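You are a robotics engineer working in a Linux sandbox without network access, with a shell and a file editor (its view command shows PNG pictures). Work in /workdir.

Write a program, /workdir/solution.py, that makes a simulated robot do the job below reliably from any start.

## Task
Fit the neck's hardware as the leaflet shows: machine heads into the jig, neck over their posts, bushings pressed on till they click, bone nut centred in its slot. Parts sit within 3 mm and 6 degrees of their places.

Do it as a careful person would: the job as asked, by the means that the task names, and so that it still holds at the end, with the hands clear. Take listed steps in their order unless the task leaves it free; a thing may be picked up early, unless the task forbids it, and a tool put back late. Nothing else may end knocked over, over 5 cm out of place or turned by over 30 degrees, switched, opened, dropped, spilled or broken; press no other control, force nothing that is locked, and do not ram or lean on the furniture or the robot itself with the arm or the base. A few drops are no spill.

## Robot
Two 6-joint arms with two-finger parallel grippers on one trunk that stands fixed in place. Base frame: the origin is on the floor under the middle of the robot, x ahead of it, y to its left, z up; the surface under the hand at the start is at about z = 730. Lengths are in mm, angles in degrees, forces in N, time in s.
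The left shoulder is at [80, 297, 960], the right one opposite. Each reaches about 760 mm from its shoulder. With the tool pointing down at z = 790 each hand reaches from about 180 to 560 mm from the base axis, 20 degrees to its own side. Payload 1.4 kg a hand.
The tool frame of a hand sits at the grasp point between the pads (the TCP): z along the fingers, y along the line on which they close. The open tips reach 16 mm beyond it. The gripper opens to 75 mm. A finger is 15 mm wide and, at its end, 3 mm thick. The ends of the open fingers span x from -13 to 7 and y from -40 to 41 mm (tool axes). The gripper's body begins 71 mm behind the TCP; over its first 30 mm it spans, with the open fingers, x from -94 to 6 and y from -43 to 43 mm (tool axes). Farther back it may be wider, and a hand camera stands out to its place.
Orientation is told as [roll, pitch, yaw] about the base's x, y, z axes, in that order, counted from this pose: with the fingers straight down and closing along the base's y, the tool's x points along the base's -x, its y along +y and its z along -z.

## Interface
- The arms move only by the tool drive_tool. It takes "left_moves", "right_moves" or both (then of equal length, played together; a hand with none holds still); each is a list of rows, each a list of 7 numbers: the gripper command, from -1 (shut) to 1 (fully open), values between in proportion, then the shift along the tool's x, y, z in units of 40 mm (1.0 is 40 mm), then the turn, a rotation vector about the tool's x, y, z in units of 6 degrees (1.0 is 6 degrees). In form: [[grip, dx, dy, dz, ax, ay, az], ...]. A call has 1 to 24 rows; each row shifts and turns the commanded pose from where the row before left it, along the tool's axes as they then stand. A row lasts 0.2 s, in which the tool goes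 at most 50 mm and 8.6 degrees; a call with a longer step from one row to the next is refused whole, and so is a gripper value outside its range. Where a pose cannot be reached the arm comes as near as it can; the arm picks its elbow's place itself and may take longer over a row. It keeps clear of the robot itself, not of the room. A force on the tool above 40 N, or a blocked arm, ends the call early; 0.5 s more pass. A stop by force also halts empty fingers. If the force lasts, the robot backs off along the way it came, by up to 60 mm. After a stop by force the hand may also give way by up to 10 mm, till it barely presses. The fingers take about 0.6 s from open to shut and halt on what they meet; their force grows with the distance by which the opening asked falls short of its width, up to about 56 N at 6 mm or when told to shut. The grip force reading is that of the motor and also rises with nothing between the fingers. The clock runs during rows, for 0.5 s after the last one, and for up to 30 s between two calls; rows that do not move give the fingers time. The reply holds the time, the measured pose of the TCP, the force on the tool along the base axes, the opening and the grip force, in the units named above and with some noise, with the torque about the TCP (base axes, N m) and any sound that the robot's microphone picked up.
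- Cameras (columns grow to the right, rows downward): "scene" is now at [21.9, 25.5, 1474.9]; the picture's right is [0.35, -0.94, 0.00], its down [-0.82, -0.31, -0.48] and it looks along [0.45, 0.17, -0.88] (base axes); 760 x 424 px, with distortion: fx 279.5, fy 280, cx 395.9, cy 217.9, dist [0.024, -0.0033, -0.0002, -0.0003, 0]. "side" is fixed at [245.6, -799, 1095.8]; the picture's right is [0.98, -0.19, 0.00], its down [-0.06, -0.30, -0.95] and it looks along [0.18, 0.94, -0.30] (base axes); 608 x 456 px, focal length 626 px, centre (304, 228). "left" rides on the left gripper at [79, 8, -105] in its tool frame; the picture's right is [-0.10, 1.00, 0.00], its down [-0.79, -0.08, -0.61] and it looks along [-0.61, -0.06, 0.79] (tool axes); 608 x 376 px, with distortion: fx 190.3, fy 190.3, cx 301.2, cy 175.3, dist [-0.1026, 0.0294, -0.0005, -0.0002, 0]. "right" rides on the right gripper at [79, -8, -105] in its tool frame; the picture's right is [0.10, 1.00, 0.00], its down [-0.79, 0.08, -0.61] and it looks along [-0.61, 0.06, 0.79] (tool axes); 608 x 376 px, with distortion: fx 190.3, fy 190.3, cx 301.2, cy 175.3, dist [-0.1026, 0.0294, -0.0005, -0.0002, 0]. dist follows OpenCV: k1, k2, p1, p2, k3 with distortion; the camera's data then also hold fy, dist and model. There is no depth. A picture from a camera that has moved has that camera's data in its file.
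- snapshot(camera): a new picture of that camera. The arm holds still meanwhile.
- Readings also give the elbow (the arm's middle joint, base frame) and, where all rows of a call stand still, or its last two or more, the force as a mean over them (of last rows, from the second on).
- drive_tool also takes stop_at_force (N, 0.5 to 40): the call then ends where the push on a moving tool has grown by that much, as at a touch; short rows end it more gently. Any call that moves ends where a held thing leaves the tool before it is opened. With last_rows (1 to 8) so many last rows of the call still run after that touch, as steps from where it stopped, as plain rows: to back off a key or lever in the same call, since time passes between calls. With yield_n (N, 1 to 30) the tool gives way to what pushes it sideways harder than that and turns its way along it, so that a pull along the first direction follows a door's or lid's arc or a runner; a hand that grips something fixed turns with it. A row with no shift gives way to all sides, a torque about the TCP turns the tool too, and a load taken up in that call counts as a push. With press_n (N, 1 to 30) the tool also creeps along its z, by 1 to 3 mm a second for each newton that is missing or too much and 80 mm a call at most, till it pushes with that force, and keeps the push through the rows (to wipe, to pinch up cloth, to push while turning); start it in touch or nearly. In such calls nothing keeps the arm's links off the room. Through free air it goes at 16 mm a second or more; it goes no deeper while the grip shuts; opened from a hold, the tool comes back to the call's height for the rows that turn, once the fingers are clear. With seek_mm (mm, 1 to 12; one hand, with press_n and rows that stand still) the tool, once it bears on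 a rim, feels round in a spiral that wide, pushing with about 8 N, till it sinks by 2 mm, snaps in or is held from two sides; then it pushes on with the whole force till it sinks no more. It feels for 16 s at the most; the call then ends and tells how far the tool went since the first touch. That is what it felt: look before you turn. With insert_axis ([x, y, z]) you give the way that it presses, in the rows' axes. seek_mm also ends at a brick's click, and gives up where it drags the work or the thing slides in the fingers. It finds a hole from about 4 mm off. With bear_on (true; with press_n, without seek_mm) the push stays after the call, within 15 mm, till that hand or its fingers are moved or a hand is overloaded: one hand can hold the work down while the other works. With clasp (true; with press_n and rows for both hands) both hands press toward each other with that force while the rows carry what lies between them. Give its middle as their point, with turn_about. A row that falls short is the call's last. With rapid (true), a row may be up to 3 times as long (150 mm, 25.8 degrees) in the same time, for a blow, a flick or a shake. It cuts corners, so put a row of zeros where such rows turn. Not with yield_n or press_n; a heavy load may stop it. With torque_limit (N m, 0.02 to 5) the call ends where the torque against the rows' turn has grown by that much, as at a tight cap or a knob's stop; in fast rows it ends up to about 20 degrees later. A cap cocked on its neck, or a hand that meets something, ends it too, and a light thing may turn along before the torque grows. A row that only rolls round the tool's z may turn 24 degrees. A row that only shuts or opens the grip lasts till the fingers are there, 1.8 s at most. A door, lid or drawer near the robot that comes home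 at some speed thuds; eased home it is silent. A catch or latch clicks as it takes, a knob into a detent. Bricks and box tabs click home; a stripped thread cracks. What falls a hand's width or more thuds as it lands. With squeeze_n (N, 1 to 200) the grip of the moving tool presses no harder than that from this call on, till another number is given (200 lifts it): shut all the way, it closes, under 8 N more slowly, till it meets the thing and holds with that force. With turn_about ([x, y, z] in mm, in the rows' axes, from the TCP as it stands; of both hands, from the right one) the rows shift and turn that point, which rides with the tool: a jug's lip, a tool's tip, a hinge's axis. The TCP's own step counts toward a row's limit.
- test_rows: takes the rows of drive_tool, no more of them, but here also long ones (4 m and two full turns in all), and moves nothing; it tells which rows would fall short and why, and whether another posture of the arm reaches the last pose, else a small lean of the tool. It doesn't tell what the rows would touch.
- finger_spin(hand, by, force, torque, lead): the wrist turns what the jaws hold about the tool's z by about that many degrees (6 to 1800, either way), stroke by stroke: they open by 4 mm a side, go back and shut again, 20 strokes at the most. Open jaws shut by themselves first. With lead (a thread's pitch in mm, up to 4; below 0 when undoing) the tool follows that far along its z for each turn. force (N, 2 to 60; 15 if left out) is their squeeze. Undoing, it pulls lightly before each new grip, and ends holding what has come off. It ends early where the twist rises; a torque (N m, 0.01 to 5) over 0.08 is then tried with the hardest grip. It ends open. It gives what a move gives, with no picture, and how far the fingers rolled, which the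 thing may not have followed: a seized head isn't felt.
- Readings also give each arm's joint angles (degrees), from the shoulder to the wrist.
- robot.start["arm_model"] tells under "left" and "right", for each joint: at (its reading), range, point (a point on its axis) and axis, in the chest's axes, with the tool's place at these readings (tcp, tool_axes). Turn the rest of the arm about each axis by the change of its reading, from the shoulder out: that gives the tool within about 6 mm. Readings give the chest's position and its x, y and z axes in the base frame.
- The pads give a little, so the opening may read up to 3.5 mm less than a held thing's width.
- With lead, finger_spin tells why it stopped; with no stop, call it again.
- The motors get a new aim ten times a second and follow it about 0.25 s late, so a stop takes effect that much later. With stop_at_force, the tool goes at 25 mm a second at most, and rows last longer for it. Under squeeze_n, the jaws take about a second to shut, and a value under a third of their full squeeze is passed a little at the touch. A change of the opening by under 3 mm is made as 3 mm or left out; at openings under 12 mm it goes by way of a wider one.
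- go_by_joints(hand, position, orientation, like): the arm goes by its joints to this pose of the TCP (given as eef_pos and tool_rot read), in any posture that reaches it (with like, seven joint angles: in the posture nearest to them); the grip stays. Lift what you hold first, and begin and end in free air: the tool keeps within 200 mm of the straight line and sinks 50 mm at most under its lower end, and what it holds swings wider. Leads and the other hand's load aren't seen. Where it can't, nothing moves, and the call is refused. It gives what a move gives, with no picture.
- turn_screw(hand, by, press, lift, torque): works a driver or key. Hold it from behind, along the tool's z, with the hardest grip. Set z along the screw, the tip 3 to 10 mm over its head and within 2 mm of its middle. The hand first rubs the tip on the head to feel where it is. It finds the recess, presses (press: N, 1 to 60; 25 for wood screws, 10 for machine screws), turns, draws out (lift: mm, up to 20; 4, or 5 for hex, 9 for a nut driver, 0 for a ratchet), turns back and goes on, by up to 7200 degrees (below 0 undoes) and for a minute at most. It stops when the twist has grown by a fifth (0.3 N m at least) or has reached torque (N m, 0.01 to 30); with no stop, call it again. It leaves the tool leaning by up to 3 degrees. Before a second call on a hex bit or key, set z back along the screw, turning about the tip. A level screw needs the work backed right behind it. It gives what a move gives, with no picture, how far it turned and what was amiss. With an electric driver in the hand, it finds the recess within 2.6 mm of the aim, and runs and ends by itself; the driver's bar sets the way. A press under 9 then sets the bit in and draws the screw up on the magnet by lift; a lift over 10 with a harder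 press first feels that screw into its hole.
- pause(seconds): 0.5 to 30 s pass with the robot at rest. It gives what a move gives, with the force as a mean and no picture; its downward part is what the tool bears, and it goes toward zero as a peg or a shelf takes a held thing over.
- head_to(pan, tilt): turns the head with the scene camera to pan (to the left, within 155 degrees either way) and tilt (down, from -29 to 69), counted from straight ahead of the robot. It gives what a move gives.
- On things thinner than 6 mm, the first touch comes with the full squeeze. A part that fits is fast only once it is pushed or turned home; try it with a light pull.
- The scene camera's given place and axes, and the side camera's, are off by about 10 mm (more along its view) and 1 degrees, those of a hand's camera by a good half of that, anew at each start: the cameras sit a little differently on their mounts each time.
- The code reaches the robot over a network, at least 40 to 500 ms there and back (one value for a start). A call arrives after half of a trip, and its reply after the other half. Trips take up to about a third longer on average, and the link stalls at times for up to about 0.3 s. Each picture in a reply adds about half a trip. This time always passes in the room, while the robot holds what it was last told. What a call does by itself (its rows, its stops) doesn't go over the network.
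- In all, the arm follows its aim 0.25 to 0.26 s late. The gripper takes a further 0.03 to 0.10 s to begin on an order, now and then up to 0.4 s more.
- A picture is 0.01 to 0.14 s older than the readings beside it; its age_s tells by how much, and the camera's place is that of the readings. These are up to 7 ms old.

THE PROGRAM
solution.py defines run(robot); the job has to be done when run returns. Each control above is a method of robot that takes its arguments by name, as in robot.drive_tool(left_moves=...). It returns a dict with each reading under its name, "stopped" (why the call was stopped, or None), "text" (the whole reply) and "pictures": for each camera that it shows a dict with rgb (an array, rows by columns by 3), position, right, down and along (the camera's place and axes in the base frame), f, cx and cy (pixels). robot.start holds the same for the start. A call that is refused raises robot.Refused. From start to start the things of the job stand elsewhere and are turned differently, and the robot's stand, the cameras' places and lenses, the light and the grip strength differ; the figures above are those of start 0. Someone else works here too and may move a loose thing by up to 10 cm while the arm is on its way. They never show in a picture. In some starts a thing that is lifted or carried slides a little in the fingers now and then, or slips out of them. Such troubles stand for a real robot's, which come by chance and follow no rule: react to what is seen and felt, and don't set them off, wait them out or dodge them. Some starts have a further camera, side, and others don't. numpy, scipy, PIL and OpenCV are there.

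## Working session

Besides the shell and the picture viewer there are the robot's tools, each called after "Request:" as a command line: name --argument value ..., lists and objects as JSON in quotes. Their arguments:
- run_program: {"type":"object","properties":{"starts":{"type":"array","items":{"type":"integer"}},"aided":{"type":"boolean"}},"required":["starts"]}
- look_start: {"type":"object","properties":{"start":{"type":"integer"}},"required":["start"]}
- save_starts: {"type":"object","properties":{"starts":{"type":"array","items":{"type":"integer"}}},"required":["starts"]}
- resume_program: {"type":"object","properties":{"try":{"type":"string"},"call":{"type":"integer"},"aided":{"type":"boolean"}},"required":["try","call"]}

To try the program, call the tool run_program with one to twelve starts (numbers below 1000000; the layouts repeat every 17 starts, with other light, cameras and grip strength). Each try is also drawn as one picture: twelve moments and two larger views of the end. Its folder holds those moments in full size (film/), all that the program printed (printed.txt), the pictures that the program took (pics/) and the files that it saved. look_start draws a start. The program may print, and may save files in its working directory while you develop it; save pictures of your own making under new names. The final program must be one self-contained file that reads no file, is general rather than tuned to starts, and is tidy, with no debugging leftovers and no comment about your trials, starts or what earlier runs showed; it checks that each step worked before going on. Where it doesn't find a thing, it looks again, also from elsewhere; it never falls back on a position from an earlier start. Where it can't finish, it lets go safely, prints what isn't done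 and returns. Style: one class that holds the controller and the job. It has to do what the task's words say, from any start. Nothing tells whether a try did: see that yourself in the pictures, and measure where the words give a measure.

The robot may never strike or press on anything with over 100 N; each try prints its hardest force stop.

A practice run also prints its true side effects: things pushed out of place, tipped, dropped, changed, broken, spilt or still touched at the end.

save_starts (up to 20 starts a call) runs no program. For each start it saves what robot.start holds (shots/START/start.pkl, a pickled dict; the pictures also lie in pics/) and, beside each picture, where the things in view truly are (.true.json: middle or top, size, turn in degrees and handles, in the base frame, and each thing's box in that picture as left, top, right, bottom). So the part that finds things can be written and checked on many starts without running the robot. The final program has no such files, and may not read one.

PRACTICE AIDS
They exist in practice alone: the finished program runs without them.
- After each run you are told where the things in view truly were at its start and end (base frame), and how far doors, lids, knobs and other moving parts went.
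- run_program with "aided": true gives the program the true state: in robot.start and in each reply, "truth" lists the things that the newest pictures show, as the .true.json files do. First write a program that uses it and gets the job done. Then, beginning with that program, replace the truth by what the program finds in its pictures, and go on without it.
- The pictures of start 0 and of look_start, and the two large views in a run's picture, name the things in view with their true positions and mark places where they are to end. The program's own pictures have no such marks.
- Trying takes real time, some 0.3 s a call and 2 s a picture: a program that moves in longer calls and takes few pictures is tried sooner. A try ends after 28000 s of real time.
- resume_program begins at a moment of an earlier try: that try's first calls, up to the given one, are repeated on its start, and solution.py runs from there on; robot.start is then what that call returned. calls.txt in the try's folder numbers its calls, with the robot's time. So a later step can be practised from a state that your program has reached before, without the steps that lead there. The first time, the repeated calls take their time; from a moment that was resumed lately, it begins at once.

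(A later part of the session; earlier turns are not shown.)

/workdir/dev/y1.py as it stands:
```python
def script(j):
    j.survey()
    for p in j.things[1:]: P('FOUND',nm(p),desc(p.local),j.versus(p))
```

```bash
cd /workdir && ls && wc -l src/*.py dev/dbg.py dev/y1.py && cat src/a_geom.py src/b_shapes.py
```

```text
base.py
core.py
crop.py
dev
dump.py
fing.py
finger.pkl
fit1.py
fit2.py
g.pkl
geo.py
kin.py
mk.py
mk.sh
mont.py
old
ortho.py
pics
plot.py
poses.pkl
poses2.pkl
runs
shots
solution.py
src
src_old
start0
t.py
t2.py
tab.py
v
vis.py
  102 src/a_geom.py
  202 src/b_shapes.py
  171 src/c_image.py
   48 src/c_kinds.py
  253 src/d_state.py
  237 src/e_motion.py
  134 src/f_find.py
   91 src/g_plan.py
  176 src/h_job.py
  101 dev/dbg.py
    3 dev/y1.py
 1518 total
"""Fits the hardware of a guitar neck: machine heads, neck, bushings and nut.

Every thing is a set of convex solids whose edges are matched to the pictures. One Kalman filter
holds the places of all things together with the errors of the arms and cameras. The arms are
commanded joint by joint, with their friction and softness allowed for.
Lengths are in mm and forces in N; poses are 4 x 4 matrices, or arrays of them.
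"""
from types import SimpleNamespace

import cv2
import numpy as np
from scipy.spatial import ConvexHull
from scipy.spatial.transform import Rotation

DEG = np.pi / 180
ALONG, UP = np.eye(3)[1:]
SKEW = np.cross(np.eye(3)[:, None], np.eye(3)).transpose(0, 2, 1)


# ------------------------------------------------------------------ rigid motions

def turn(vector):
    """Rotation matrix of a rotation vector."""
    angle = np.linalg.norm(vector, axis=-1)[..., None, None] + 1e-12
    k = np.einsum("...i,ijk->...jk", vector, SKEW) / angle
    return np.eye(3) + np.sin(angle) * k + (1 - np.cos(angle)) * k @ k


def about(axis, degrees):
    return turn(np.multiply.outer(np.multiply(degrees, DEG), axis))


def pose(at=(0, 0, 0), axes=np.eye(3)):
    out = np.zeros(np.broadcast_shapes(np.shape(at)[:-1], axes.shape[:-2]) + (4, 4))
    out[..., :3, :3], out[..., :3, 3], out[..., 3, 3] = axes, at, 1
    return out


def flat(x=0.0, y=0.0, z=0.0, yaw=0.0):
    """An upright pose; yaw in degrees."""
    return pose((x, y, z), about(UP, yaw))


def invert(t):
    return np.linalg.inv(t)


def carry(t, points):
    shift = t[..., :3, 3] if np.ndim(points) == 1 else t[..., None, :3, 3]
    return np.asarray(points, float) @ t[..., :3, :3].swapaxes(-1, -2) + shift


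def twist(six):
    """Pose of a shift followed by a rotation vector."""
    return pose(six[..., :3], turn(six[..., 3:]))


def untwist(t):
    vector = Rotation.from_matrix(t[..., :3, :3].reshape(-1, 3, 3)).as_rotvec()
    return np.concatenate([t[..., :3, 3], vector.reshape(t.shape[:-2] + (3,))], -1)


def gap(goal, now):
    """Shift and rotation vector from one pose to another, along their common parent's axes."""
    return untwist(pose(goal[..., :3, 3] - now[..., :3, 3],
                        goal[..., :3, :3] @ now[..., :3, :3].swapaxes(-1, -2)))


def adjoint(t):
    """Turns a small twist of a frame into the same motion told in the frame's parent."""
    out = np.kron(np.eye(2), t[:3, :3])
    out[:3, 3:] = np.tensordot(t[:3, 3], SKEW, 1) @ t[:3, :3]
    return out


def yaw_of(t):
    return np.arctan2(t[..., 1, 0], t[..., 0, 0]) / DEG


def lean_of(t):
    return np.arccos(np.clip(t[..., 2, 2], -1, 1)) / DEG


def wrap(degrees):
    return (degrees + 180) % 360 - 180


def spread(shift, angle):
    """Six standard deviations from mm and degrees, each one number or three."""
    return np.r_[np.ones(3) * shift, np.ones(3) * angle * DEG]


def attitude(yaw, tilt):
    """Tool axes with a level closing line: fingers tilted away from the camera, then turned."""
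    return about(UP, yaw) @ about(-ALONG, tilt) @ np.diag([-1.0, 1.0, -1.0])


def holding(point, pad, axes):
    """Tool poses with these axes that bring the point `pad` of the tool to a point."""
    return pose(point - axes @ pad, axes)


# ------------------------------------------------------------------ shapes of the things

COLOURS = {
    "unknown": (np.nan,) * 3, "table": (225, 190, 140), "felt": (75, 125, 95),
    "ply": (230, 190, 125), "ply side": (105, 80, 45), "steel": (180, 185, 190),
    "black": (50, 50, 55), "cork": (215, 155, 95), "cork side": (125, 85, 50),
    "maple": (230, 190, 105), "maple side": (125, 95, 40), "rosewood": (110, 80, 68),
    "rosewood side": (55, 35, 22), "hole": (55, 40, 22), "bone": (235, 235, 228),
    "bone side": (160, 160, 148), "ivory": (240, 235, 205), "ivory side": (160, 155, 125),
    "chrome": (225, 225, 220), "chrome side": (105, 125, 100), "brass": (215, 175, 65),
    "brass side": (80, 85, 25), "peg": (95, 70, 45)}
MATERIALS = list(COLOURS)
PALETTE = np.array(list(COLOURS.values()), float)

BOARD_HALF = (165.0, 370.0)
TABLE_HEIGHT, BOARD_THICKNESS, STAND_HEIGHT = 730.0, 9.0, 8.0
POST_ROW, POST_PITCH, POST_HEIGHT = 21.0, 37.0, 37.0
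POCKET_FLOOR, POCKET_RIM = 15.0, 21.0
HOUSING_HEIGHT = 11.0
STOCK_THICKNESS = 14.0
NUT_SLOT = (0.0, 92.0, 20.0)

# The outline of a finger: tool z, outer y, back edge x, inner y (y counted from the pad).
FINGER = np.array([
    (15, 2.79, -7.2, 0.20), (12, 3.46, -9.9, 0.19), (8, 4.23, -13.5, 0.20), (3, 5.13, -18.0, 0.20),
    (-3, 6.14, -23.0, 0.48), (-10, 7.41, -28.8, 0.81), (-18, 10.36, -35.1, 1.43),
    (-27, 14.23, -42.0, 2.04), (-36, 17.97, -48.8, 2.59), (-44, 21.32, -54.8, 3.07)])
FINGER_FRONT, FINGER_TIP = 5.85, 16.0


def box(x0, x1, y0, y1, corner=0.0):
    (x0, x1), (y0, y1), c = sorted((x0, x1)), sorted((y0, y1)), corner
    if not c:
        return [(x0, y0), (x1, y0), (x1, y1), (x0, y1)]
    return [(x0 + c, y0), (x1 - c, y0), (x1, y0 + c), (x1, y1 - c),
            (x1 - c, y1), (x0 + c, y1), (x0, y1 - c), (x0, y0 + c)]


def disc(x, y, radius, sides=14):
    angle = np.arange(sides) * 2 * np.pi / sides
    radius *= 2 / (1 + np.cos(np.pi / sides))
    return np.c_[x + radius * np.cos(angle), y + radius * np.sin(angle)]


def prism(outline, low, high, top, side=None, edges="top bottom upright", step=3.0):
    """A convex solid over an anticlockwise outline, with points along the named edges."""
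    outline = np.array(outline, float)
    count = len(outline)
    lower, upper = (np.c_[outline, np.full(count, z)] for z in (low, high))
    sides = np.cross(np.roll(lower, -1, 0) - lower, UP)
    normals = np.vstack([UP, -UP, sides / np.linalg.norm(sides, axis=1, keepdims=True)])
    ends = {"top": (upper, np.roll(upper, -1, 0)), "bottom": (lower, np.roll(lower, -1, 0)),
            "upright": (lower, upper)}
    samples = []
    for name in edges.split():
        for a, b in zip(*ends[name]):
            length = np.linalg.norm(b - a)
            n = max(1, round(length / step))
            samples += [np.r_[a + (b - a) * (i + 0.5) / n, (b - a) / n] for i in range(n)]
    return (np.c_[normals, (normals * np.vstack([upper[0], lower[0], lower])).sum(1)],
            [top] + [side or top] * (count + 1), samples, np.vstack([lower, upper]))


def hull(points, material):
    planes = np.unique(ConvexHull(points).equations.round(5), axis=0) * [1, 1, 1, -1]
    return planes, [material] * len(planes), [], np.array(points, float)


def shape(solids):
    """Joins solids: their planes, the planes' materials, edge points and edge pieces."""
    samples = np.array([s for solid in solids for s in solid[2]]).reshape(-1, 6)
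    return SimpleNamespace(
        planes=np.vstack([solid[0] for solid in solids]),
        materials=np.array([MATERIALS.index(m) for solid in solids for m in solid[1]]),
        first=np.cumsum([0] + [len(solid[0]) for solid in solids[:-1]]),
        corners=np.vstack([solid[3] for solid in solids]),
        points=samples[:, :3], pieces=samples[:, 3:])


def board_shape():
    x, y = BOARD_HALF
    return shape([prism(box(-3000, 3000, -3000, 3000), -30, -BOARD_THICKNESS, "table", edges=""),
                  prism(box(-x, x, -y, y), -BOARD_THICKNESS, 0, "felt", "ply side", "top", 8)])


def jig_shape():
    """Origin under the middle of the pockets, y toward the heel."""
    solids = [prism(box(-48, 48, -75, 75, 3), 0, 12, "ply", "ply side", "top bottom", 5),
              prism(box(-36, 36, 70, 572), 0, 12, "ply", "ply side", "top bottom", 8),
              prism(box(-39, 39, -56, 56), 12, POCKET_FLOOR, "steel", edges="top", step=4),
              prism(box(-29, 29, 493.5, 553.5), 12, 26, "cork", "cork side", step=4)]
    near, far, half, wall = 11.55, 34.35, 10.4, 3.7
    walls = [(near - wall, near, -half, half), (near - wall, far + wall, -half - wall, -half),
             (near - wall, far + wall, half, half + wall), (far, far + wall, -1, half),
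             (far, far + wall, -half, -9)]
    for side in (-1, 1):
        solids.append(prism(box(side * 29.5, side * 35.5, 507, 546), 12, 37.5, "black", step=4))
        solids += [prism(box(side * x0, side * x1, y + y0, y + y1), POCKET_FLOOR, POCKET_RIM, "black",
                         step=4) for y in (-POST_PITCH, 0, POST_PITCH) for x0, x1, y0, y1 in walls]
    return shape(solids)


def neck_shape():
    """Origin under the middle of the holes, y toward the heel."""
    stock = [(0, -80), (36.2, -61.4), (36.2, 58.9), (24, 72), (-24, 72), (-36.2, 58.9),
             (-35.3, -52), (-30, -67.2)]
    rims = "top bottom"
    solids = [
        prism(stock, 0, STOCK_THICKNESS, "maple", "maple side", rims, 4),
        prism([(-24, 72), (24, 72), (21.5, 86), (-21.5, 86)], 0, STOCK_THICKNESS, "maple",
              "maple side", rims, 4),
        prism([(-21.5, 85), (21.5, 85), (28, 558.4), (-28, 558.4)], 8, 19.9, "maple", "maple side", ""),
        prism([(-21.55, 94.8), (21.55, 94.8), (28.05, 558.4), (-28.05, 558.4)], 19, 25, "rosewood",
              "rosewood side", "top", 8),
        prism(box(-21.5, 21.5, 85, 89.3), 19.9, 23.5, "rosewood", "rosewood side", rims, 4)]
    solids += [prism(disc(x, y, 5.0), STOCK_THICKNESS - 1, STOCK_THICKNESS + 0.02, "hole", edges="top")
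               for x in (-POST_ROW, POST_ROW) for y in (-POST_PITCH, 0, POST_PITCH)]
    frets = 94.7 + 648.5 * (1 - 2 ** (-np.arange(23) / 12))
    solids += [prism(disc(0, frets[n - 1:n + 1].mean(), 3.2, 8), 24, 25.03, "bone", edges="top")
               for n in (3, 5, 7, 9, 15, 17, 19, 21)]
    return shape(solids)


def head_shape(shaft):
    """Origin under the post, x toward the key, whose shaft runs at y = shaft."""
    return shape([
        prism(box(-8.2, 12.2, -9.2, 9.2), 0, HOUSING_HEIGHT, "chrome", "chrome side", "top", 2.5),
        prism(disc(0, 0, 4.5, 8), HOUSING_HEIGHT, 15, "unknown", edges=""),
        prism(disc(0, 0, 3, 10), 15, POST_HEIGHT - 3, "chrome side", edges="upright"),
        prism(disc(0, 0, 2.4, 8), POST_HEIGHT - 3, POST_HEIGHT - 1, "chrome", edges="top", step=2),
        prism(box(13, 28, shaft - 1.5, shaft + 1.5), 5.5, 7.5, "chrome", edges="top", step=2.5),
        prism(box(28.5, 40.5, shaft - 8.5, shaft + 8.5, 1.5), 4, 9, "ivory", "ivory side",
              "top bottom", 2.5)])


def bushing_shape():
    """Origin in the middle of the shank's end."""
    return shape([prism(disc(0, 0, 4.7), 0, 7, "brass side", edges="bottom upright", step=2),
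                  prism(disc(0, 0, 7.5), 7, 9.5, "brass side", edges="", step=2),
                  prism(disc(0, 0, 6.6), 9, 10, "brass", edges="top", step=2),
                  prism(disc(0, 0, 3.2, 12), 9, 10.02, "hole", edges="top", step=2)])


def nut_shape():
    """Origin in the middle of the underside, x along its length."""
    return shape([prism(box(-21.5, 21.5, -2.5, 2.5), 0, 10, "bone", "bone side", step=2.5)])


def gripper_shape(opening, grow=0.0, with_camera=False):
    """Fingers and body in the tool frame, the fingers grown by a margin."""
    outline = np.vstack([(FINGER_TIP, 2.6, -6.5, 0.2), FINGER, (-58, 28, -100, 3)])
    solids = [prism(box(-100, 8, -48, 48), -100, -58, "unknown", edges="")]
    if with_camera:
        solids.append(prism(box(8, 106, -24, 24), -150, -102, "unknown", edges=""))
    for side in (-1, 1):
        for part in (outline[[0, 4, 6]], outline[[6, 10]], outline[10:]):
            points = [(x, side * (opening / 2 + y), z + grow) for z, outer, back, inner in part
                      for x in (FINGER_FRONT + grow, back - grow) for y in (inner - grow, outer + grow)]
            solids.append(hull(points, "unknown"))
    return shape(solids)


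def cast(scene, origin, rays):
    """How far along each ray the (shape, pose) pairs are first hit, and on which material."""
    depth, material = np.full(len(rays), np.inf), np.zeros(len(rays), int)
    for form, place in scene:
        start, way = carry(invert(place), origin), rays @ place[:3, :3]
        way[np.abs(way) < 1e-9] = 1e-9
        ends = (np.array([form.corners.min(0), form.corners.max(0)])[:, None] - start) / way
        near = np.flatnonzero(ends.min(0).max(1) < np.minimum(ends.max(0).min(1), depth))
        if not len(near):
            continue
        slope = (way[near] @ form.planes[:, :3].T).astype("f4")
        slope[np.abs(slope) < 1e-7] = 1e-7
        reach = (form.planes[:, 3] - form.planes[:, :3] @ start).astype("f4") / slope
        inward = np.where(slope < 0, reach, -np.inf)
        enter = np.maximum.reduceat(inward, form.first, 1)
        leave = np.minimum.reduceat(np.where(slope > 0, reach, np.inf), form.first, 1)
        first = np.where((enter < leave) & (enter > 0), enter, np.inf).min(1)
        hit = first < depth[near]
        depth[near[hit]] = first[hit]
        material[near[hit]] = form.materials[np.abs(inward[hit] - first[hit, None]).argmin(1)]
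    return depth, material


def distance(form, points):
    """Lower bound of each point's distance from a shape; below zero inside."""
    outside = points.astype("f4") @ form.planes[:, :3].T.astype("f4") - form.planes[:, 3].astype("f4")
    return np.maximum.reduceat(outside, form.first, -1).min(-1)


def grid_of(x, y):
    return np.stack(np.broadcast_arrays(x, y[:, None], 0.0), -1)


def heights(scene, points):
    """Height and material of a scene's top, over or under each point."""
    eye = UP * 20000
    depth, material = cast(scene, eye, (points.reshape(-1, 3) * [1, 1, 0] - eye) / eye[2])
    return (eye[2] - depth).reshape(points.shape[:-1]), material.reshape(points.shape[:-1])
```

```bash
cd /workdir && cat src/c_image.py src/c_kinds.py
```

```text
# ------------------------------------------------------------------ pictures

GREEN, RED, PALE, YELLOW = np.array([(-1, 1.5, -0.5), (1, -0.3, 0), (0, 0, 1), (1, 0, -1)], "f4")


def project(lens, points):
    """Pixels of points given in the camera's frame."""
    x, y = (points[..., i] / np.maximum(points[..., 2], 1e-3) for i in (0, 1))
    k1, k2, p1, p2, k3 = lens.get("dist", np.zeros(5))
    r = np.minimum(x * x + y * y, 12)
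    bend = 1 + r * (k1 + r * (k2 + r * k3))
    u = x * bend + 2 * p1 * x * y + p2 * (r + 2 * x * x)
    v = y * bend + p1 * (r + 2 * y * y) + 2 * p2 * x * y
    return np.stack([lens["f"] * u + lens["cx"], lens.get("fy", lens["f"]) * v + lens["cy"]], -1)


def in_picture(lens, points, margin=3):
    pixels = project(lens, points)
    size = np.array(lens["rgb"].shape[1::-1])
    return ((points[..., 2] > 15) & (np.hypot(points[..., 0], points[..., 1]) < 2.2 * points[..., 2])
            & (pixels > margin).all(-1) & (pixels < size - 1 - margin).all(-1))


def camera_pose(lens):
    axes = np.array([lens["right"], lens["down"], lens["along"]], float).T
    return pose(lens["position"], Rotation.from_matrix(axes).as_matrix())


def showing_edges(lens, form, place, scene):
    """The edge points of a shape that show in a picture, and the step in colour across each.

    The shape's place and those in the scene are given in the camera's frame."""
    points = carry(place, form.points)
    across = np.cross(points, form.pieces @ place[:3, :3].T)[:, :2]
    size = np.linalg.norm(across, axis=1)
    facing = size > 0.2 * np.linalg.norm(points, axis=1) * np.linalg.norm(form.pieces, axis=1)
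    i = np.flatnonzero(in_picture(lens, points) & facing)
    rays = points[i] / points[i, 2:]
    pixel = np.c_[across[i] / size[i, None], np.zeros(len(i))] / lens["f"]
    depth, material = cast(scene, np.zeros(3), np.vstack([rays + pixel * k for k in (1.2, -1.2, 0.15, -0.15)]))
    colour = PALETTE[material.reshape(4, -1)]
    wide, close = np.nan_to_num(colour[0] - colour[1]), np.nan_to_num(colour[2] - colour[3])
    strength = np.linalg.norm(close, axis=1)
    good = ((depth.reshape(4, -1)[2:].min(0) > points[i, 2] * 0.996 - 0.4) & (strength > 35)
            & (np.linalg.norm(close - wide, axis=1) < 0.5 * strength))
    return form.points[i[good]], form.pieces[i[good]], wide[good]


def finger_edges(lens, place, opening):
    """Like showing_edges, for the outline of the two fingers."""
    z = np.linspace(14.5, -43, 48)
    outer, back, inner = (np.interp(-z, -FINGER[:, 0], FINGER[:, i]) for i in (1, 2, 3))
    front = np.full(len(z), FINGER_FRONT)
    points, pieces = [], []
    for side in (-1, 1):
        curves = [np.c_[x, side * (opening / 2 + y), z]
                  for x, y in ((front, outer), (back, inner), (front, inner))]
        out, rear, fore = (project(lens, carry(place, curve)) for curve in curves)
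        shown = [z < np.inf] + [(side * (a[:, 0] - np.interp(a[:, 1], b[:, 1], b[:, 0])) < -0.3)
                                & (a[:, 1] < out[-1, 1] - 8) for a, b in ((rear, fore), (fore, rear))]
        for curve, keep, way in zip(curves, shown, (side, -side, -side)):
            points.append(curve[keep])
            pieces.append(np.gradient(curve, axis=0)[keep] * way)
    points = np.vstack(points)
    return points, np.vstack(pieces), np.tile([-90.0, -110.0, -90.0], (len(points), 1))


def edge_motion(lens, place, points, pieces):
    """Pixels of edge points, their normals, lengths, and how they move with a twist of the shape."""
    seen = carry(place, points)
    pixels = project(lens, seen)
    slope = np.stack([project(lens, seen + axis * 0.02) - pixels for axis in place[:3, :3].T], 2) / 0.02
    along = np.einsum("nij,nj->ni", slope, pieces)
    length = np.linalg.norm(along, axis=1) + 1e-9
    normals = np.c_[-along[:, 1], along[:, 0]] / length[:, None]
    return pixels, normals, length, np.concatenate([slope, np.cross(points[:, None], slope)], 2)


def edge_offsets(image, pixels, normals, steps, reach):
    """How far along its normal each expected colour step is found, and how clearly (0 to 1)."""
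    offsets = np.arange(-reach - 1, reach + 1.01, 0.5)
    line = pixels[:, None] + normals[:, None] * offsets[None, :, None]
    sideways = normals[:, None, ::-1] * [1, -1]
    colours = sum(cv2.remap(image, (line + sideways * k).astype("f4"), None, cv2.INTER_LINEAR,
                            borderMode=cv2.BORDER_REPLICATE) for k in (-0.8, 0, 0.8)) / 3
    level = np.einsum("nkc,nc->nk", colours, steps / (steps ** 2).sum(1, keepdims=True))
    rise = (level[:, 4:] - level[:, :-4] + level[:, 3:-1] - level[:, 1:-3]) / 2
    offsets, before, here, after = offsets[3:-3], rise[:, :-2], rise[:, 1:-1], rise[:, 2:]
    peaks = np.where((here >= before) & (here > after), here, 0)
    best = (np.arange(len(pixels)),
            (np.minimum(peaks, 0.6) * np.exp(-0.5 * (offsets / reach) ** 2)).argmax(1))
    a, b, c = before[best], here[best], after[best]
    fine = 0.25 * np.clip((a - c) / np.minimum(a - 2 * b + c, -1e-6), -1, 1)
    return offsets[best[1]] + fine, np.clip((peaks[best] - 0.07) / 0.18, 0, 1)


def best_shift(image, pixels, normals, steps, motion):
    """Searches normally distributed unknowns for the values that lay edge points on their edges.

    motion tells how each point moves in the picture for one standard deviation of each unknown."""
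    random = np.random.RandomState(0)
    keep = random.permutation(len(pixels))[:220]
    pixels, motion = pixels[keep], motion[keep]
    wanted = (normals[:, :, None] * (steps / (steps ** 2).sum(1, keepdims=True))[:, None])[keep]
    wanted = wanted.reshape(-1, 6).astype("f4")
    mean, cover = np.zeros(motion.shape[2]), np.eye(motion.shape[2]) * 1.7
    for _ in range(12):
        scatter = np.sqrt(np.einsum("nik,kl,nil->", motion, cover, motion) / len(keep))
        blur = np.clip(scatter / 4, 0.8, 3.5)
        soft = cv2.GaussianBlur(image, (0, 0), blur)
        slopes = np.concatenate([cv2.Sobel(soft, -1, *way, ksize=1) for way in ((1, 0), (0, 1))], 2)
        slopes[[0, -1]] = slopes[:, [0, -1]] = 0
        tries = random.multivariate_normal(mean, cover, 1500)
        u, v = (np.clip(pixels[:, i] + tries @ motion[:, i].T + 0.5, 0, image.shape[1 - i] - 1).astype(int)
                for i in (0, 1))
        rise = np.einsum("snk,nk->sn", slopes[v, u], wanted) * np.hypot(blur, 1) * 1.25
        score = np.clip(rise, -0.1, 0.5).mean(1) - 0.002 * (tries ** 2).sum(1)
        best = tries[np.argsort(-score)[:80]]
        mean, cover = best.mean(0), np.cov(best.T) * 1.2
        if scatter < 1.2:
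            break
    return mean


def stamp(form, rest, cell, margin):
    """A shape in a resting pose as seen from above on the felt, and the place of that picture's corner."""
    corners = np.clip(carry(rest, form.corners), *np.percentile(carry(rest, form.points), [0, 100], axis=0))
    x, y = (np.arange(corners[:, i].min() - margin, corners[:, i].max() + margin, cell / 2) for i in (0, 1))
    colours = PALETTE[heights([(form, rest)], grid_of(x, y))[1]]
    colours = np.where(np.isnan(colours), COLOURS["felt"], colours).astype("f4")
    return cv2.GaussianBlur(colours, (0, 0), 1.5)[::2, ::2], (x[0], y[0])


def top_view(lens, image, frame, half, cell):
    """A picture laid out on the plane z = 0 of a frame that is given in the camera's frame."""
    x, y = (np.arange(-size, size, cell) for size in half)
    points = carry(frame, grid_of(x, y))
    top = cv2.remap(image.astype("f4"), project(lens, points).astype("f4"), None, cv2.INTER_LINEAR)
    top[~in_picture(lens, points)] = np.median(image[::8, ::8])
    return top


def felt_in(view, frame):
    """The pose of the board's green top in the plane z = 0 of a frame, or None."""
    cell, half = 5.0, np.array([700, 900])
    green = top_view(view.lens, view.image @ GREEN, frame, half, cell)
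    mask = cv2.medianBlur((green > max(12, 0.5 * np.percentile(green, 99))).astype("u1"), 3)
    mask = cv2.morphologyEx(mask, cv2.MORPH_CLOSE, np.ones((23, 23)))
    for outline in cv2.findContours(mask, cv2.RETR_EXTERNAL, cv2.CHAIN_APPROX_SIMPLE)[0]:
        middle, size, angle = cv2.minAreaRect(outline)
        if np.abs(np.sort(size) * cell / 2 - BOARD_HALF).max() < 25:
            angle += 90 * (size[0] > size[1])
            return flat(*(np.array(middle) * cell - half), yaw=(angle + 90) % 180 - 90)
    return None


def sightings(view, frame, half, cell, yaws, tint, stamps):
    """Where stamps match the top view of a picture, compared in one tint: (score, stamp, pose), best first."""
    image, found = view.image @ tint, []
    for yaw in yaws:
        top = top_view(view.lens, image, frame @ flat(yaw=yaw), half, cell)
        for number, (colours, corner) in enumerate(stamps):
            template = (colours @ tint).astype("f4")
            contrast = cv2.matchTemplate(top, template, cv2.TM_CCOEFF) / template.var() / template.size
            score = cv2.matchTemplate(top, template, cv2.TM_CCOEFF_NORMED) * np.clip(contrast / 0.4, 0, 1)
            for peak in np.argwhere((score > 0.35) & (score == cv2.dilate(score, np.ones((9, 9))))):
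                place = flat(yaw=yaw) @ flat(*(peak[::-1] * cell - half - corner))
                found.append((score[tuple(peak)], number, place))
    return sorted(found, key=lambda item: -item[0])


# ------------------------------------------------------------------ how each kind of part is handled

YAWS, TILTS = np.arange(24) * 15.0, np.arange(-10, 41, 5.0)
LEVEL_GRIPS = attitude(YAWS[:, None], TILTS)
FINGER_CORNER = np.array([FINGER_FRONT, 0, FINGER_TIP])


def kind(name, forms, hold, pad, axes=LEVEL_GRIPS, awkward=((TILTS - 12) / 14) ** 2, yaws=YAWS,
         turns=(0,), weight=0.0, looks=1, **more):
    """hold, pad: the points of the part and of the tool that meet in a grip. axes, awkward: the grips'
    attitudes by yaw and tilt, and their cost. yaws: of grips that hold. turns: that change nothing.
    opening, width: of the fingers before and in a grip. entry: the height over its seat at which it
    must be in line to within `aim`; home: the height under which it is in. level: of its showing top."""
    return SimpleNamespace(name=name, forms=forms, pad=np.array(pad, float), weight=weight, looks=looks,
                           grips=holding(np.array(hold, float), pad, axes), turns=np.isin(YAWS, turns),
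                           awkward=np.where(np.isin(YAWS, yaws)[:, None], awkward, np.inf), **more)


TREBLE, BASS = head_shape(5.0), head_shape(-5.0)
HEAD = kind("machine head", [TREBLE, BASS], (0, 0, 28), (0, 0, 8), opening=32, width=(3, 8),
            entry=6.0, aim=0.5, home=3.0, depth=2.5, tint=PALE, level=10.0, yaw_range=360)
BUSHING = kind("bushing", [bushing_shape()], (0, 0, 8.5), (1.5, 0, 11.5), turns=YAWS, looks=3, opening=28,
               width=(11.5, 16), entry=18.0, aim=0.3, home=13.0, depth=2.0, tint=YELLOW, level=10.0, yaw_range=1)
NUT = kind("nut", [nut_shape()], (0, 0, 5.3), FINGER_CORNER, yaws=(0, 180), looks=3, opening=22,
           width=(2.5, 6), entry=4.0, aim=0.3, home=2.6, depth=1.3, tint=PALE, level=10.0, yaw_range=180)
NECK_LEANS, NECK_TILTS = (grid.ravel() for grid in np.meshgrid(np.arange(0, 26, 5.0), (0, 8, 16)))
NECK = kind("neck", [neck_shape()], (0, 246, 16), (0, 0, 2), yaws=(270,), weight=5.0, looks=3, opening=75,
            axes=about(-ALONG, NECK_LEANS) @ attitude(YAWS[:, None], NECK_TILTS),
            awkward=(NECK_LEANS / 14) ** 2 + (NECK_TILTS / 20) ** 2,
            width=(40, 52), entry=26.0, aim=0.6, home=4.0, depth=3.0)

HEAD_SEATS = [(form, flat(side * POST_ROW, y, POCKET_FLOOR, 90 - 90 * side))
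              for form, side in ((TREBLE, -1), (BASS, 1)) for y in (POST_PITCH, 0, -POST_PITCH)]
NECK_SEAT = flat(z=POCKET_FLOOR + HOUSING_HEIGHT)
BUSHING_SEAT = flat(z=HOUSING_HEIGHT + STOCK_THICKNESS - 7)
NUT_SEAT = flat(*NUT_SLOT)
SEATED = {HEAD.name: spread((0.7, 0.7, 0.15), (0.3, 0.3, 2)), NECK.name: spread((0.8, 0.8, 0.3), (0.05, 0.3, 0.2)),
          BUSHING.name: spread((0.2, 0.2, 2), (1, 1, 0)), NUT.name: spread((1, 0.2, 0.5), (1, 0.5, 0.5))}
ASIDES = np.array([(0, 0), (0, 0), (3, 0), (-3, 0), (0, 3), (0, -3), (5, 3), (-5, -3), (3, -5), (-3, 5)])
RELAY_COST = 2.0


def cheapest(costs, count=60):
    """Indices of the lowest finite costs, in order."""
    order = np.argsort(costs, axis=None)[:count]
    return zip(*np.unravel_index(order[np.isfinite(costs.ravel()[order])], costs.shape))
```

```bash
cd /workdir && cat src/d_state.py
```

```text
# ------------------------------------------------------------------ the controller and the job

JOINTS = [0, 1, 3, 4, 5, 6]
STIFFNESS = np.array([80, 80, 80, 10, 10, 10]) * 1000.0   # N mm per radian
FRICTION = np.array([0.42, 0.45, 0.9, 0.9, 0.8, 0.75]) * DEG   # by how much each joint trails
FRICTION_BY_REACH = np.array([0, 0.0023, 0, 0, 0, 0]) * DEG
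LEAD_GUESS = np.r_[np.zeros(9), 0.9, np.ones(6)]
LEAD_DOUBT = np.r_[np.full(6, 0.12 * DEG), np.ones(3), 0.8, np.full(6, 0.25)]
LEAD_DRIFT = np.r_[np.full(6, 0.05 * DEG), np.ones(3), 0.1, np.full(6, 0.04)]
LOAD = 9   # the place of the load among the unknowns of the lead
KICK_YIELD = 0.4   # the share of a one-row kick beyond its friction that a wrist joint follows
STRAIGHTEST_ELBOW = 25 * DEG
TRAVEL_HEIGHT = 100.0
EASY_POSTURE = np.array([0, 35, 95, 45, 90, 0]) * DEG
WANDER = spread(1.2, 0.25)   # what the model of an arm's errors leaves unexplained
LYING = spread((1, 1, 0), (0, 0, 1))   # the ways in which a thing slides on a level top


class Job:
    """The robot, what is known of it and of the things, and the steps of the job."""

    def __init__(self, robot):
        self.robot = robot
        self.reply = robot.start
        self.nodes, self.heard = [], ""
        self.cover = np.zeros((0, 0))
        self.hands = [self.new_hand(name) for name in ("left", "right")]
        self.head_camera = self.new_node("scene", None, flat(), np.zeros(6))
        self.board = self.new_node("board", None, flat(), np.zeros(6), board_shape())
        self.jig = self.new_node("jig", self.board, flat(), np.zeros(6), jig_shape())
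        self.neck, self.nut = self.new_part(NECK), self.new_part(NUT)
        self.heads, self.bushings = ([self.new_part(sort) for _ in range(6)] for sort in (HEAD, BUSHING))
        self.stands, self.watcher = [], None

    # ---- what is known: a tree of frames with a joint covariance

    def new_node(self, name, parent, local, sigma, form=None):
        size = len(self.cover)
        node = SimpleNamespace(name=name, parent=parent, local=local, form=form, errors=None, found=False,
                               slot=slice(size, size + len(sigma)), number=len(self.nodes))
        self.cover = np.pad(self.cover, (0, len(sigma)))
        self.cover[node.slot, node.slot] = np.diag(sigma ** 2)
        self.nodes.append(node)
        return node

    def new_part(self, sort):
        part = self.new_node(sort.name, self.board, flat(), np.zeros(6), sort.forms[0])
        part.kind, part.seat = sort, None
        return part

    @property
    def things(self):
        """The things whose places are known."""
        return [node for node in self.nodes if node.found]

    def new_hand(self, name):
        """An arm's unknowns: local error, base error, and each joint's offset, scale and flex."""
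        start = self.robot.start
        model, chest = start["arm_model"][name], np.array(start["chest position"])
        sigma = np.r_[WANDER, spread(9, 0.5), np.repeat([2.2, 0.8, 1.0], 6) * DEG]
        hand = self.new_node(name, None, None, sigma)
        hand.errors = np.zeros(len(sigma))
        hand.zero, hand.limits = (np.array(model[key])[JOINTS] * DEG for key in ("at", "range"))
        hand.pivots, hand.axes = np.array(model["point"])[JOINTS] + chest, np.array(model["axis"])[JOINTS]
        hand.axes /= np.linalg.norm(hand.axes, axis=1, keepdims=True)
        hand.home = pose(model["tcp"] + chest, Rotation.from_matrix(np.array(model["tool_axes"]).T).as_matrix())
        hand.q, hand.aim = self.joints_read(hand), self.pose_read(hand)
        hand.lead, hand.lead_cover = LEAD_GUESS.copy(), np.diag(LEAD_DOUBT ** 2)
        hand.kick, hand.grip = np.full((2, 6), 1.2 * DEG), 1.0
        mount = invert(hand.aim) @ camera_pose(start["pictures"][name])
        hand.camera = self.new_node(name, hand, mount, spread((4, 4, 8), 0.5))
        return hand

    def place(self, node):
        if node is None:
            return np.eye(4)
        if node.errors is not None:
            return self.true_tool(node, node.q)[0]
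        return self.place(node.parent) @ node.local

    def slack(self, node):
        """How a frame moves, along its own axes, with each of the unknowns."""
        out = np.zeros((6, len(self.cover)))
        if node is None:
            return out
        if node.errors is not None:
            place, jacobian, terms = self.true_tool(node, node.q)
            world = np.hstack([np.eye(6), adjoint(pose(-place[:3, 3])), *(jacobian * terms[:, None])])
            out[:, node.slot] = np.kron(np.eye(2), place[:3, :3].T) @ world
            return out
        out[:, node.slot] = np.eye(6)
        return out + adjoint(invert(node.local)) @ self.slack(node.parent)

    def between(self, frame, node):
        """Pose of a node in another's frame, and how it changes with the unknowns."""
        seen = invert(self.place(frame)) @ self.place(node)
        return seen, self.slack(node) - adjoint(invert(seen)) @ self.slack(frame)

    def learn(self, sense, prior, change, weight):
        """Takes in a change that was found, with this weight, in what `sense` makes of the unknowns."""
        link = self.cover @ sense.T
        step = link @ np.linalg.solve(prior, change)
        self.cover -= link @ np.linalg.solve(np.eye(len(prior)) + weight @ prior, weight) @ link.T
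        self.cover = (self.cover + self.cover.T) / 2
        for node in self.nodes:
            if node.errors is not None:
                node.errors = node.errors + step[node.slot]
            else:
                node.local = node.local @ twist(step[node.slot])

    def attach(self, node, parent):
        """From now on a thing moves with another."""
        node.local, sense = self.between(parent, node)
        node.parent = parent
        change = np.eye(len(self.cover))
        change[node.slot] = sense
        self.cover = change @ self.cover @ change.T

    def doubt(self, node, sigma, frame=np.eye(4)):
        """Allows that a thing has moved by about this much, told in a frame on it."""
        self.cover[node.slot, node.slot] += adjoint(frame) * sigma ** 2 @ adjoint(frame).T

    def loosen(self, thing, shift):
        """Allows that a thing has moved by about this many mm, in the ways that are open to it."""
        size = np.ptp(thing.form.points, axis=0).max()
        angle = shift * min(2.5, 160 / size)
        if thing.parent.errors is not None:
            sigma = spread(np.array([1, 0.3, 1]) * shift, np.array([0.5, 1, 0.7]) * angle)
            self.doubt(thing, sigma, invert(thing.local) @ pose(thing.kind.pad))
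            if thing is self.neck:
                self.doubt(thing, spread(0, (0, 2 * shift, 0)), flat(z=13))
        else:
            lying = lean_of(thing.local) < 3
            self.doubt(thing, spread(shift, angle) * (LYING > 0 if lying else 1), pose(thing.form.points.mean(0)))

    def suppose(self, node, parent, local, sigma):
        """Forgets where a thing was, and takes it to be about here."""
        node.parent, node.local = parent, local
        self.cover[node.slot] = self.cover[:, node.slot] = 0
        self.doubt(node, sigma)

    def constrain(self, node, local, sigma):
        """Takes in that a thing's pose on its parent is this one, in the ways whose sigma is finite."""
        sense = np.eye(len(self.cover))[node.slot]
        prior, weight = self.cover[node.slot, node.slot] + np.eye(6) * 1e-10, np.diag(sigma ** -2.0)
        pull = weight @ untwist(invert(node.local) @ local)
        self.learn(sense, prior, prior @ np.linalg.solve(np.eye(6) + weight @ prior, pull), weight)

    # ---- seeing

    def view(self, camera, lens=None):
        """A picture, good for as long as the camera stays where it is."""
        lens = lens or self.robot.snapshot(camera=camera.name)["pictures"][camera.name]
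        image = cv2.GaussianBlur(lens["rgb"].astype("f4"), (0, 0), 0.6)
        return SimpleNamespace(camera=camera, lens=lens, image=image)

    def scene(self, camera):
        solid = [(thing.form, thing) for thing in self.things]
        solid += [(gripper_shape(self.opening(hand), 1.0), hand) for hand in self.hands]
        back = invert(self.place(camera))
        return [(form, back @ self.place(node)) for form, node in solid]

    def match(self, view, nodes, edges=None):
        """Lays the edges of some things on a picture. Tells for each the share of edges found."""
        start, senses = zip(*(self.between(view.camera, node) for node in nodes))
        sense, count = np.vstack(senses), 6 * len(nodes)
        sizes = [min(np.abs(node.form.corners).max(), 300) if node.form else 40 for node in nodes]
        floor = np.concatenate([spread(0.1, 0.1 / size / DEG) for size in sizes])
        prior = sense @ self.cover @ sense.T + np.diag(floor ** 2)
        # Each thing has one more unknown: how far its bright faces bleed into dark ones.
        stiff = np.eye(count + len(nodes)) / 0.2 ** 2
        stiff[:count, :count] = np.linalg.inv(prior)
        found = np.zeros(len(stiff))
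        others = [] if edges else [item for item, thing in zip(self.scene(view.camera), self.things + self.hands)
                                   if all(thing is not node for node in nodes)]

        def gather(shown=None):
            places = [place @ twist(found[6 * i:6 * i + 6]) for i, place in enumerate(start)]
            if shown is None:
                scene = others + [(node.form, place) for node, place in zip(nodes, places)]
                shown = [edges(place) if edges else showing_edges(view.lens, node.form, place, scene)
                         for node, place in zip(nodes, places)]
            parts = [edge_motion(view.lens, place, *part[:2]) for place, part in zip(places, shown)]
            owner = np.repeat(np.arange(len(nodes)), [len(part[0]) for part in parts])
            pixels, normals, lengths, own = (np.concatenate(column) for column in zip(*parts))
            motion = (own[:, :, None] * np.eye(len(nodes))[owner][:, None, :, None]).reshape(len(own), 2, count)
            return shown, owner, pixels, normals, lengths, motion, np.vstack([part[2] for part in shown])

        shown, owner, pixels, normals, lengths, motion, steps = gather()
        result = SimpleNamespace(share=np.zeros(len(nodes)), length=np.zeros(len(nodes)), lesson=None)
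        if len(owner) < 8:
            return result
        values, vectors = np.linalg.eigh(prior)
        root = vectors * np.sqrt(np.maximum(values, 0))
        if np.percentile(np.linalg.norm(motion @ root, axis=(1, 2)), 80) > 2.0:
            found[:count] = root @ best_shift(view.image, pixels, normals, steps, motion @ root)
            shown = None
        for reach, afresh in ((4, False), (3, False), (2.5, True), (2, False), (2, False)):
            shown, owner, pixels, normals, lengths, motion, steps = gather(None if afresh else shown)
            if len(owner) < 8:
                return result
            offsets, clear = edge_offsets(view.image, pixels, normals, steps, reach)
            bleed = -np.clip(steps.mean(1) / 120, -1, 1)[:, None] * np.eye(len(nodes))[owner]
            rows = np.c_[np.einsum("ni,nik->nk", normals, motion), bleed]
            offsets += rows[:, :count] @ found[:count]
            trust = np.minimum(lengths, 5) / 5 / (0.5 ** 2 + 0.3 ** 2 * (motion[:, :, 0::6] ** 2 + motion[:, :, 1::6] ** 2).sum((1, 2)))
            for _ in range(3):
                weights = trust * clear / (1 + ((offsets - rows @ found) / (0.28 * reach)) ** 2)
                weight = rows.T @ (rows * weights[:, None])
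                found = np.linalg.solve(stiff + weight, rows.T @ (weights * offsets))
        hits = clear * (np.abs(offsets - rows @ found) < 1.0)
        result.length = np.bincount(owner, lengths, len(nodes))
        result.share = np.bincount(owner, hits * lengths, len(nodes)) / (result.length + 1e-6)
        weight = weight[:count, :count] - weight[:count, count:] @ np.linalg.solve(
            (weight + stiff)[count:, count:], weight[count:, :count])
        result.surprise = np.sqrt(found[:count] @ stiff[:count, :count] @ found[:count])
        result.lesson = sense, prior, found[:count], weight
        result.pixels, result.hits = pixels, hits
        return result

    def track(self, view, *things, play=4.0):
        """Finds things where they are expected, else within some play. Tells for each whether it shows."""
        result = self.match(view, things)
        weak = [thing for thing, share, length in zip(things, result.share, result.length)
                if share < 0.6 and length > 20 and thing is not self.board]
        if weak:
            cover = self.cover.copy()
            for thing in weak:
                self.loosen(thing, play)
            second = self.match(view, things)
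            if (second.share - result.share).sum() > 0.12:
                result = second
            else:
                self.cover = cover
        if result.share @ result.length < max(0.4 * result.length.sum(), 12):
            return np.zeros(len(things), bool)
        self.learn(*result.lesson)
        return result.share > 0.4

    def look(self, hand):
        """Takes a picture with a hand's camera, and finds the big things in it."""
        view = self.view(hand.camera)
        view.settled = self.track(view, *[thing for thing in (self.board, self.jig, self.neck) if thing.found]).any()
        return view

    def calibrate_camera(self, hand, view):
        """Finds how a camera sits on its hand from the outline of the fingers."""
        opening = self.opening(hand)
        result = self.match(view, [hand], lambda place: finger_edges(view.lens, place, opening))
        if result.share[0] > 0.5:
            self.learn(*result.lesson)
```

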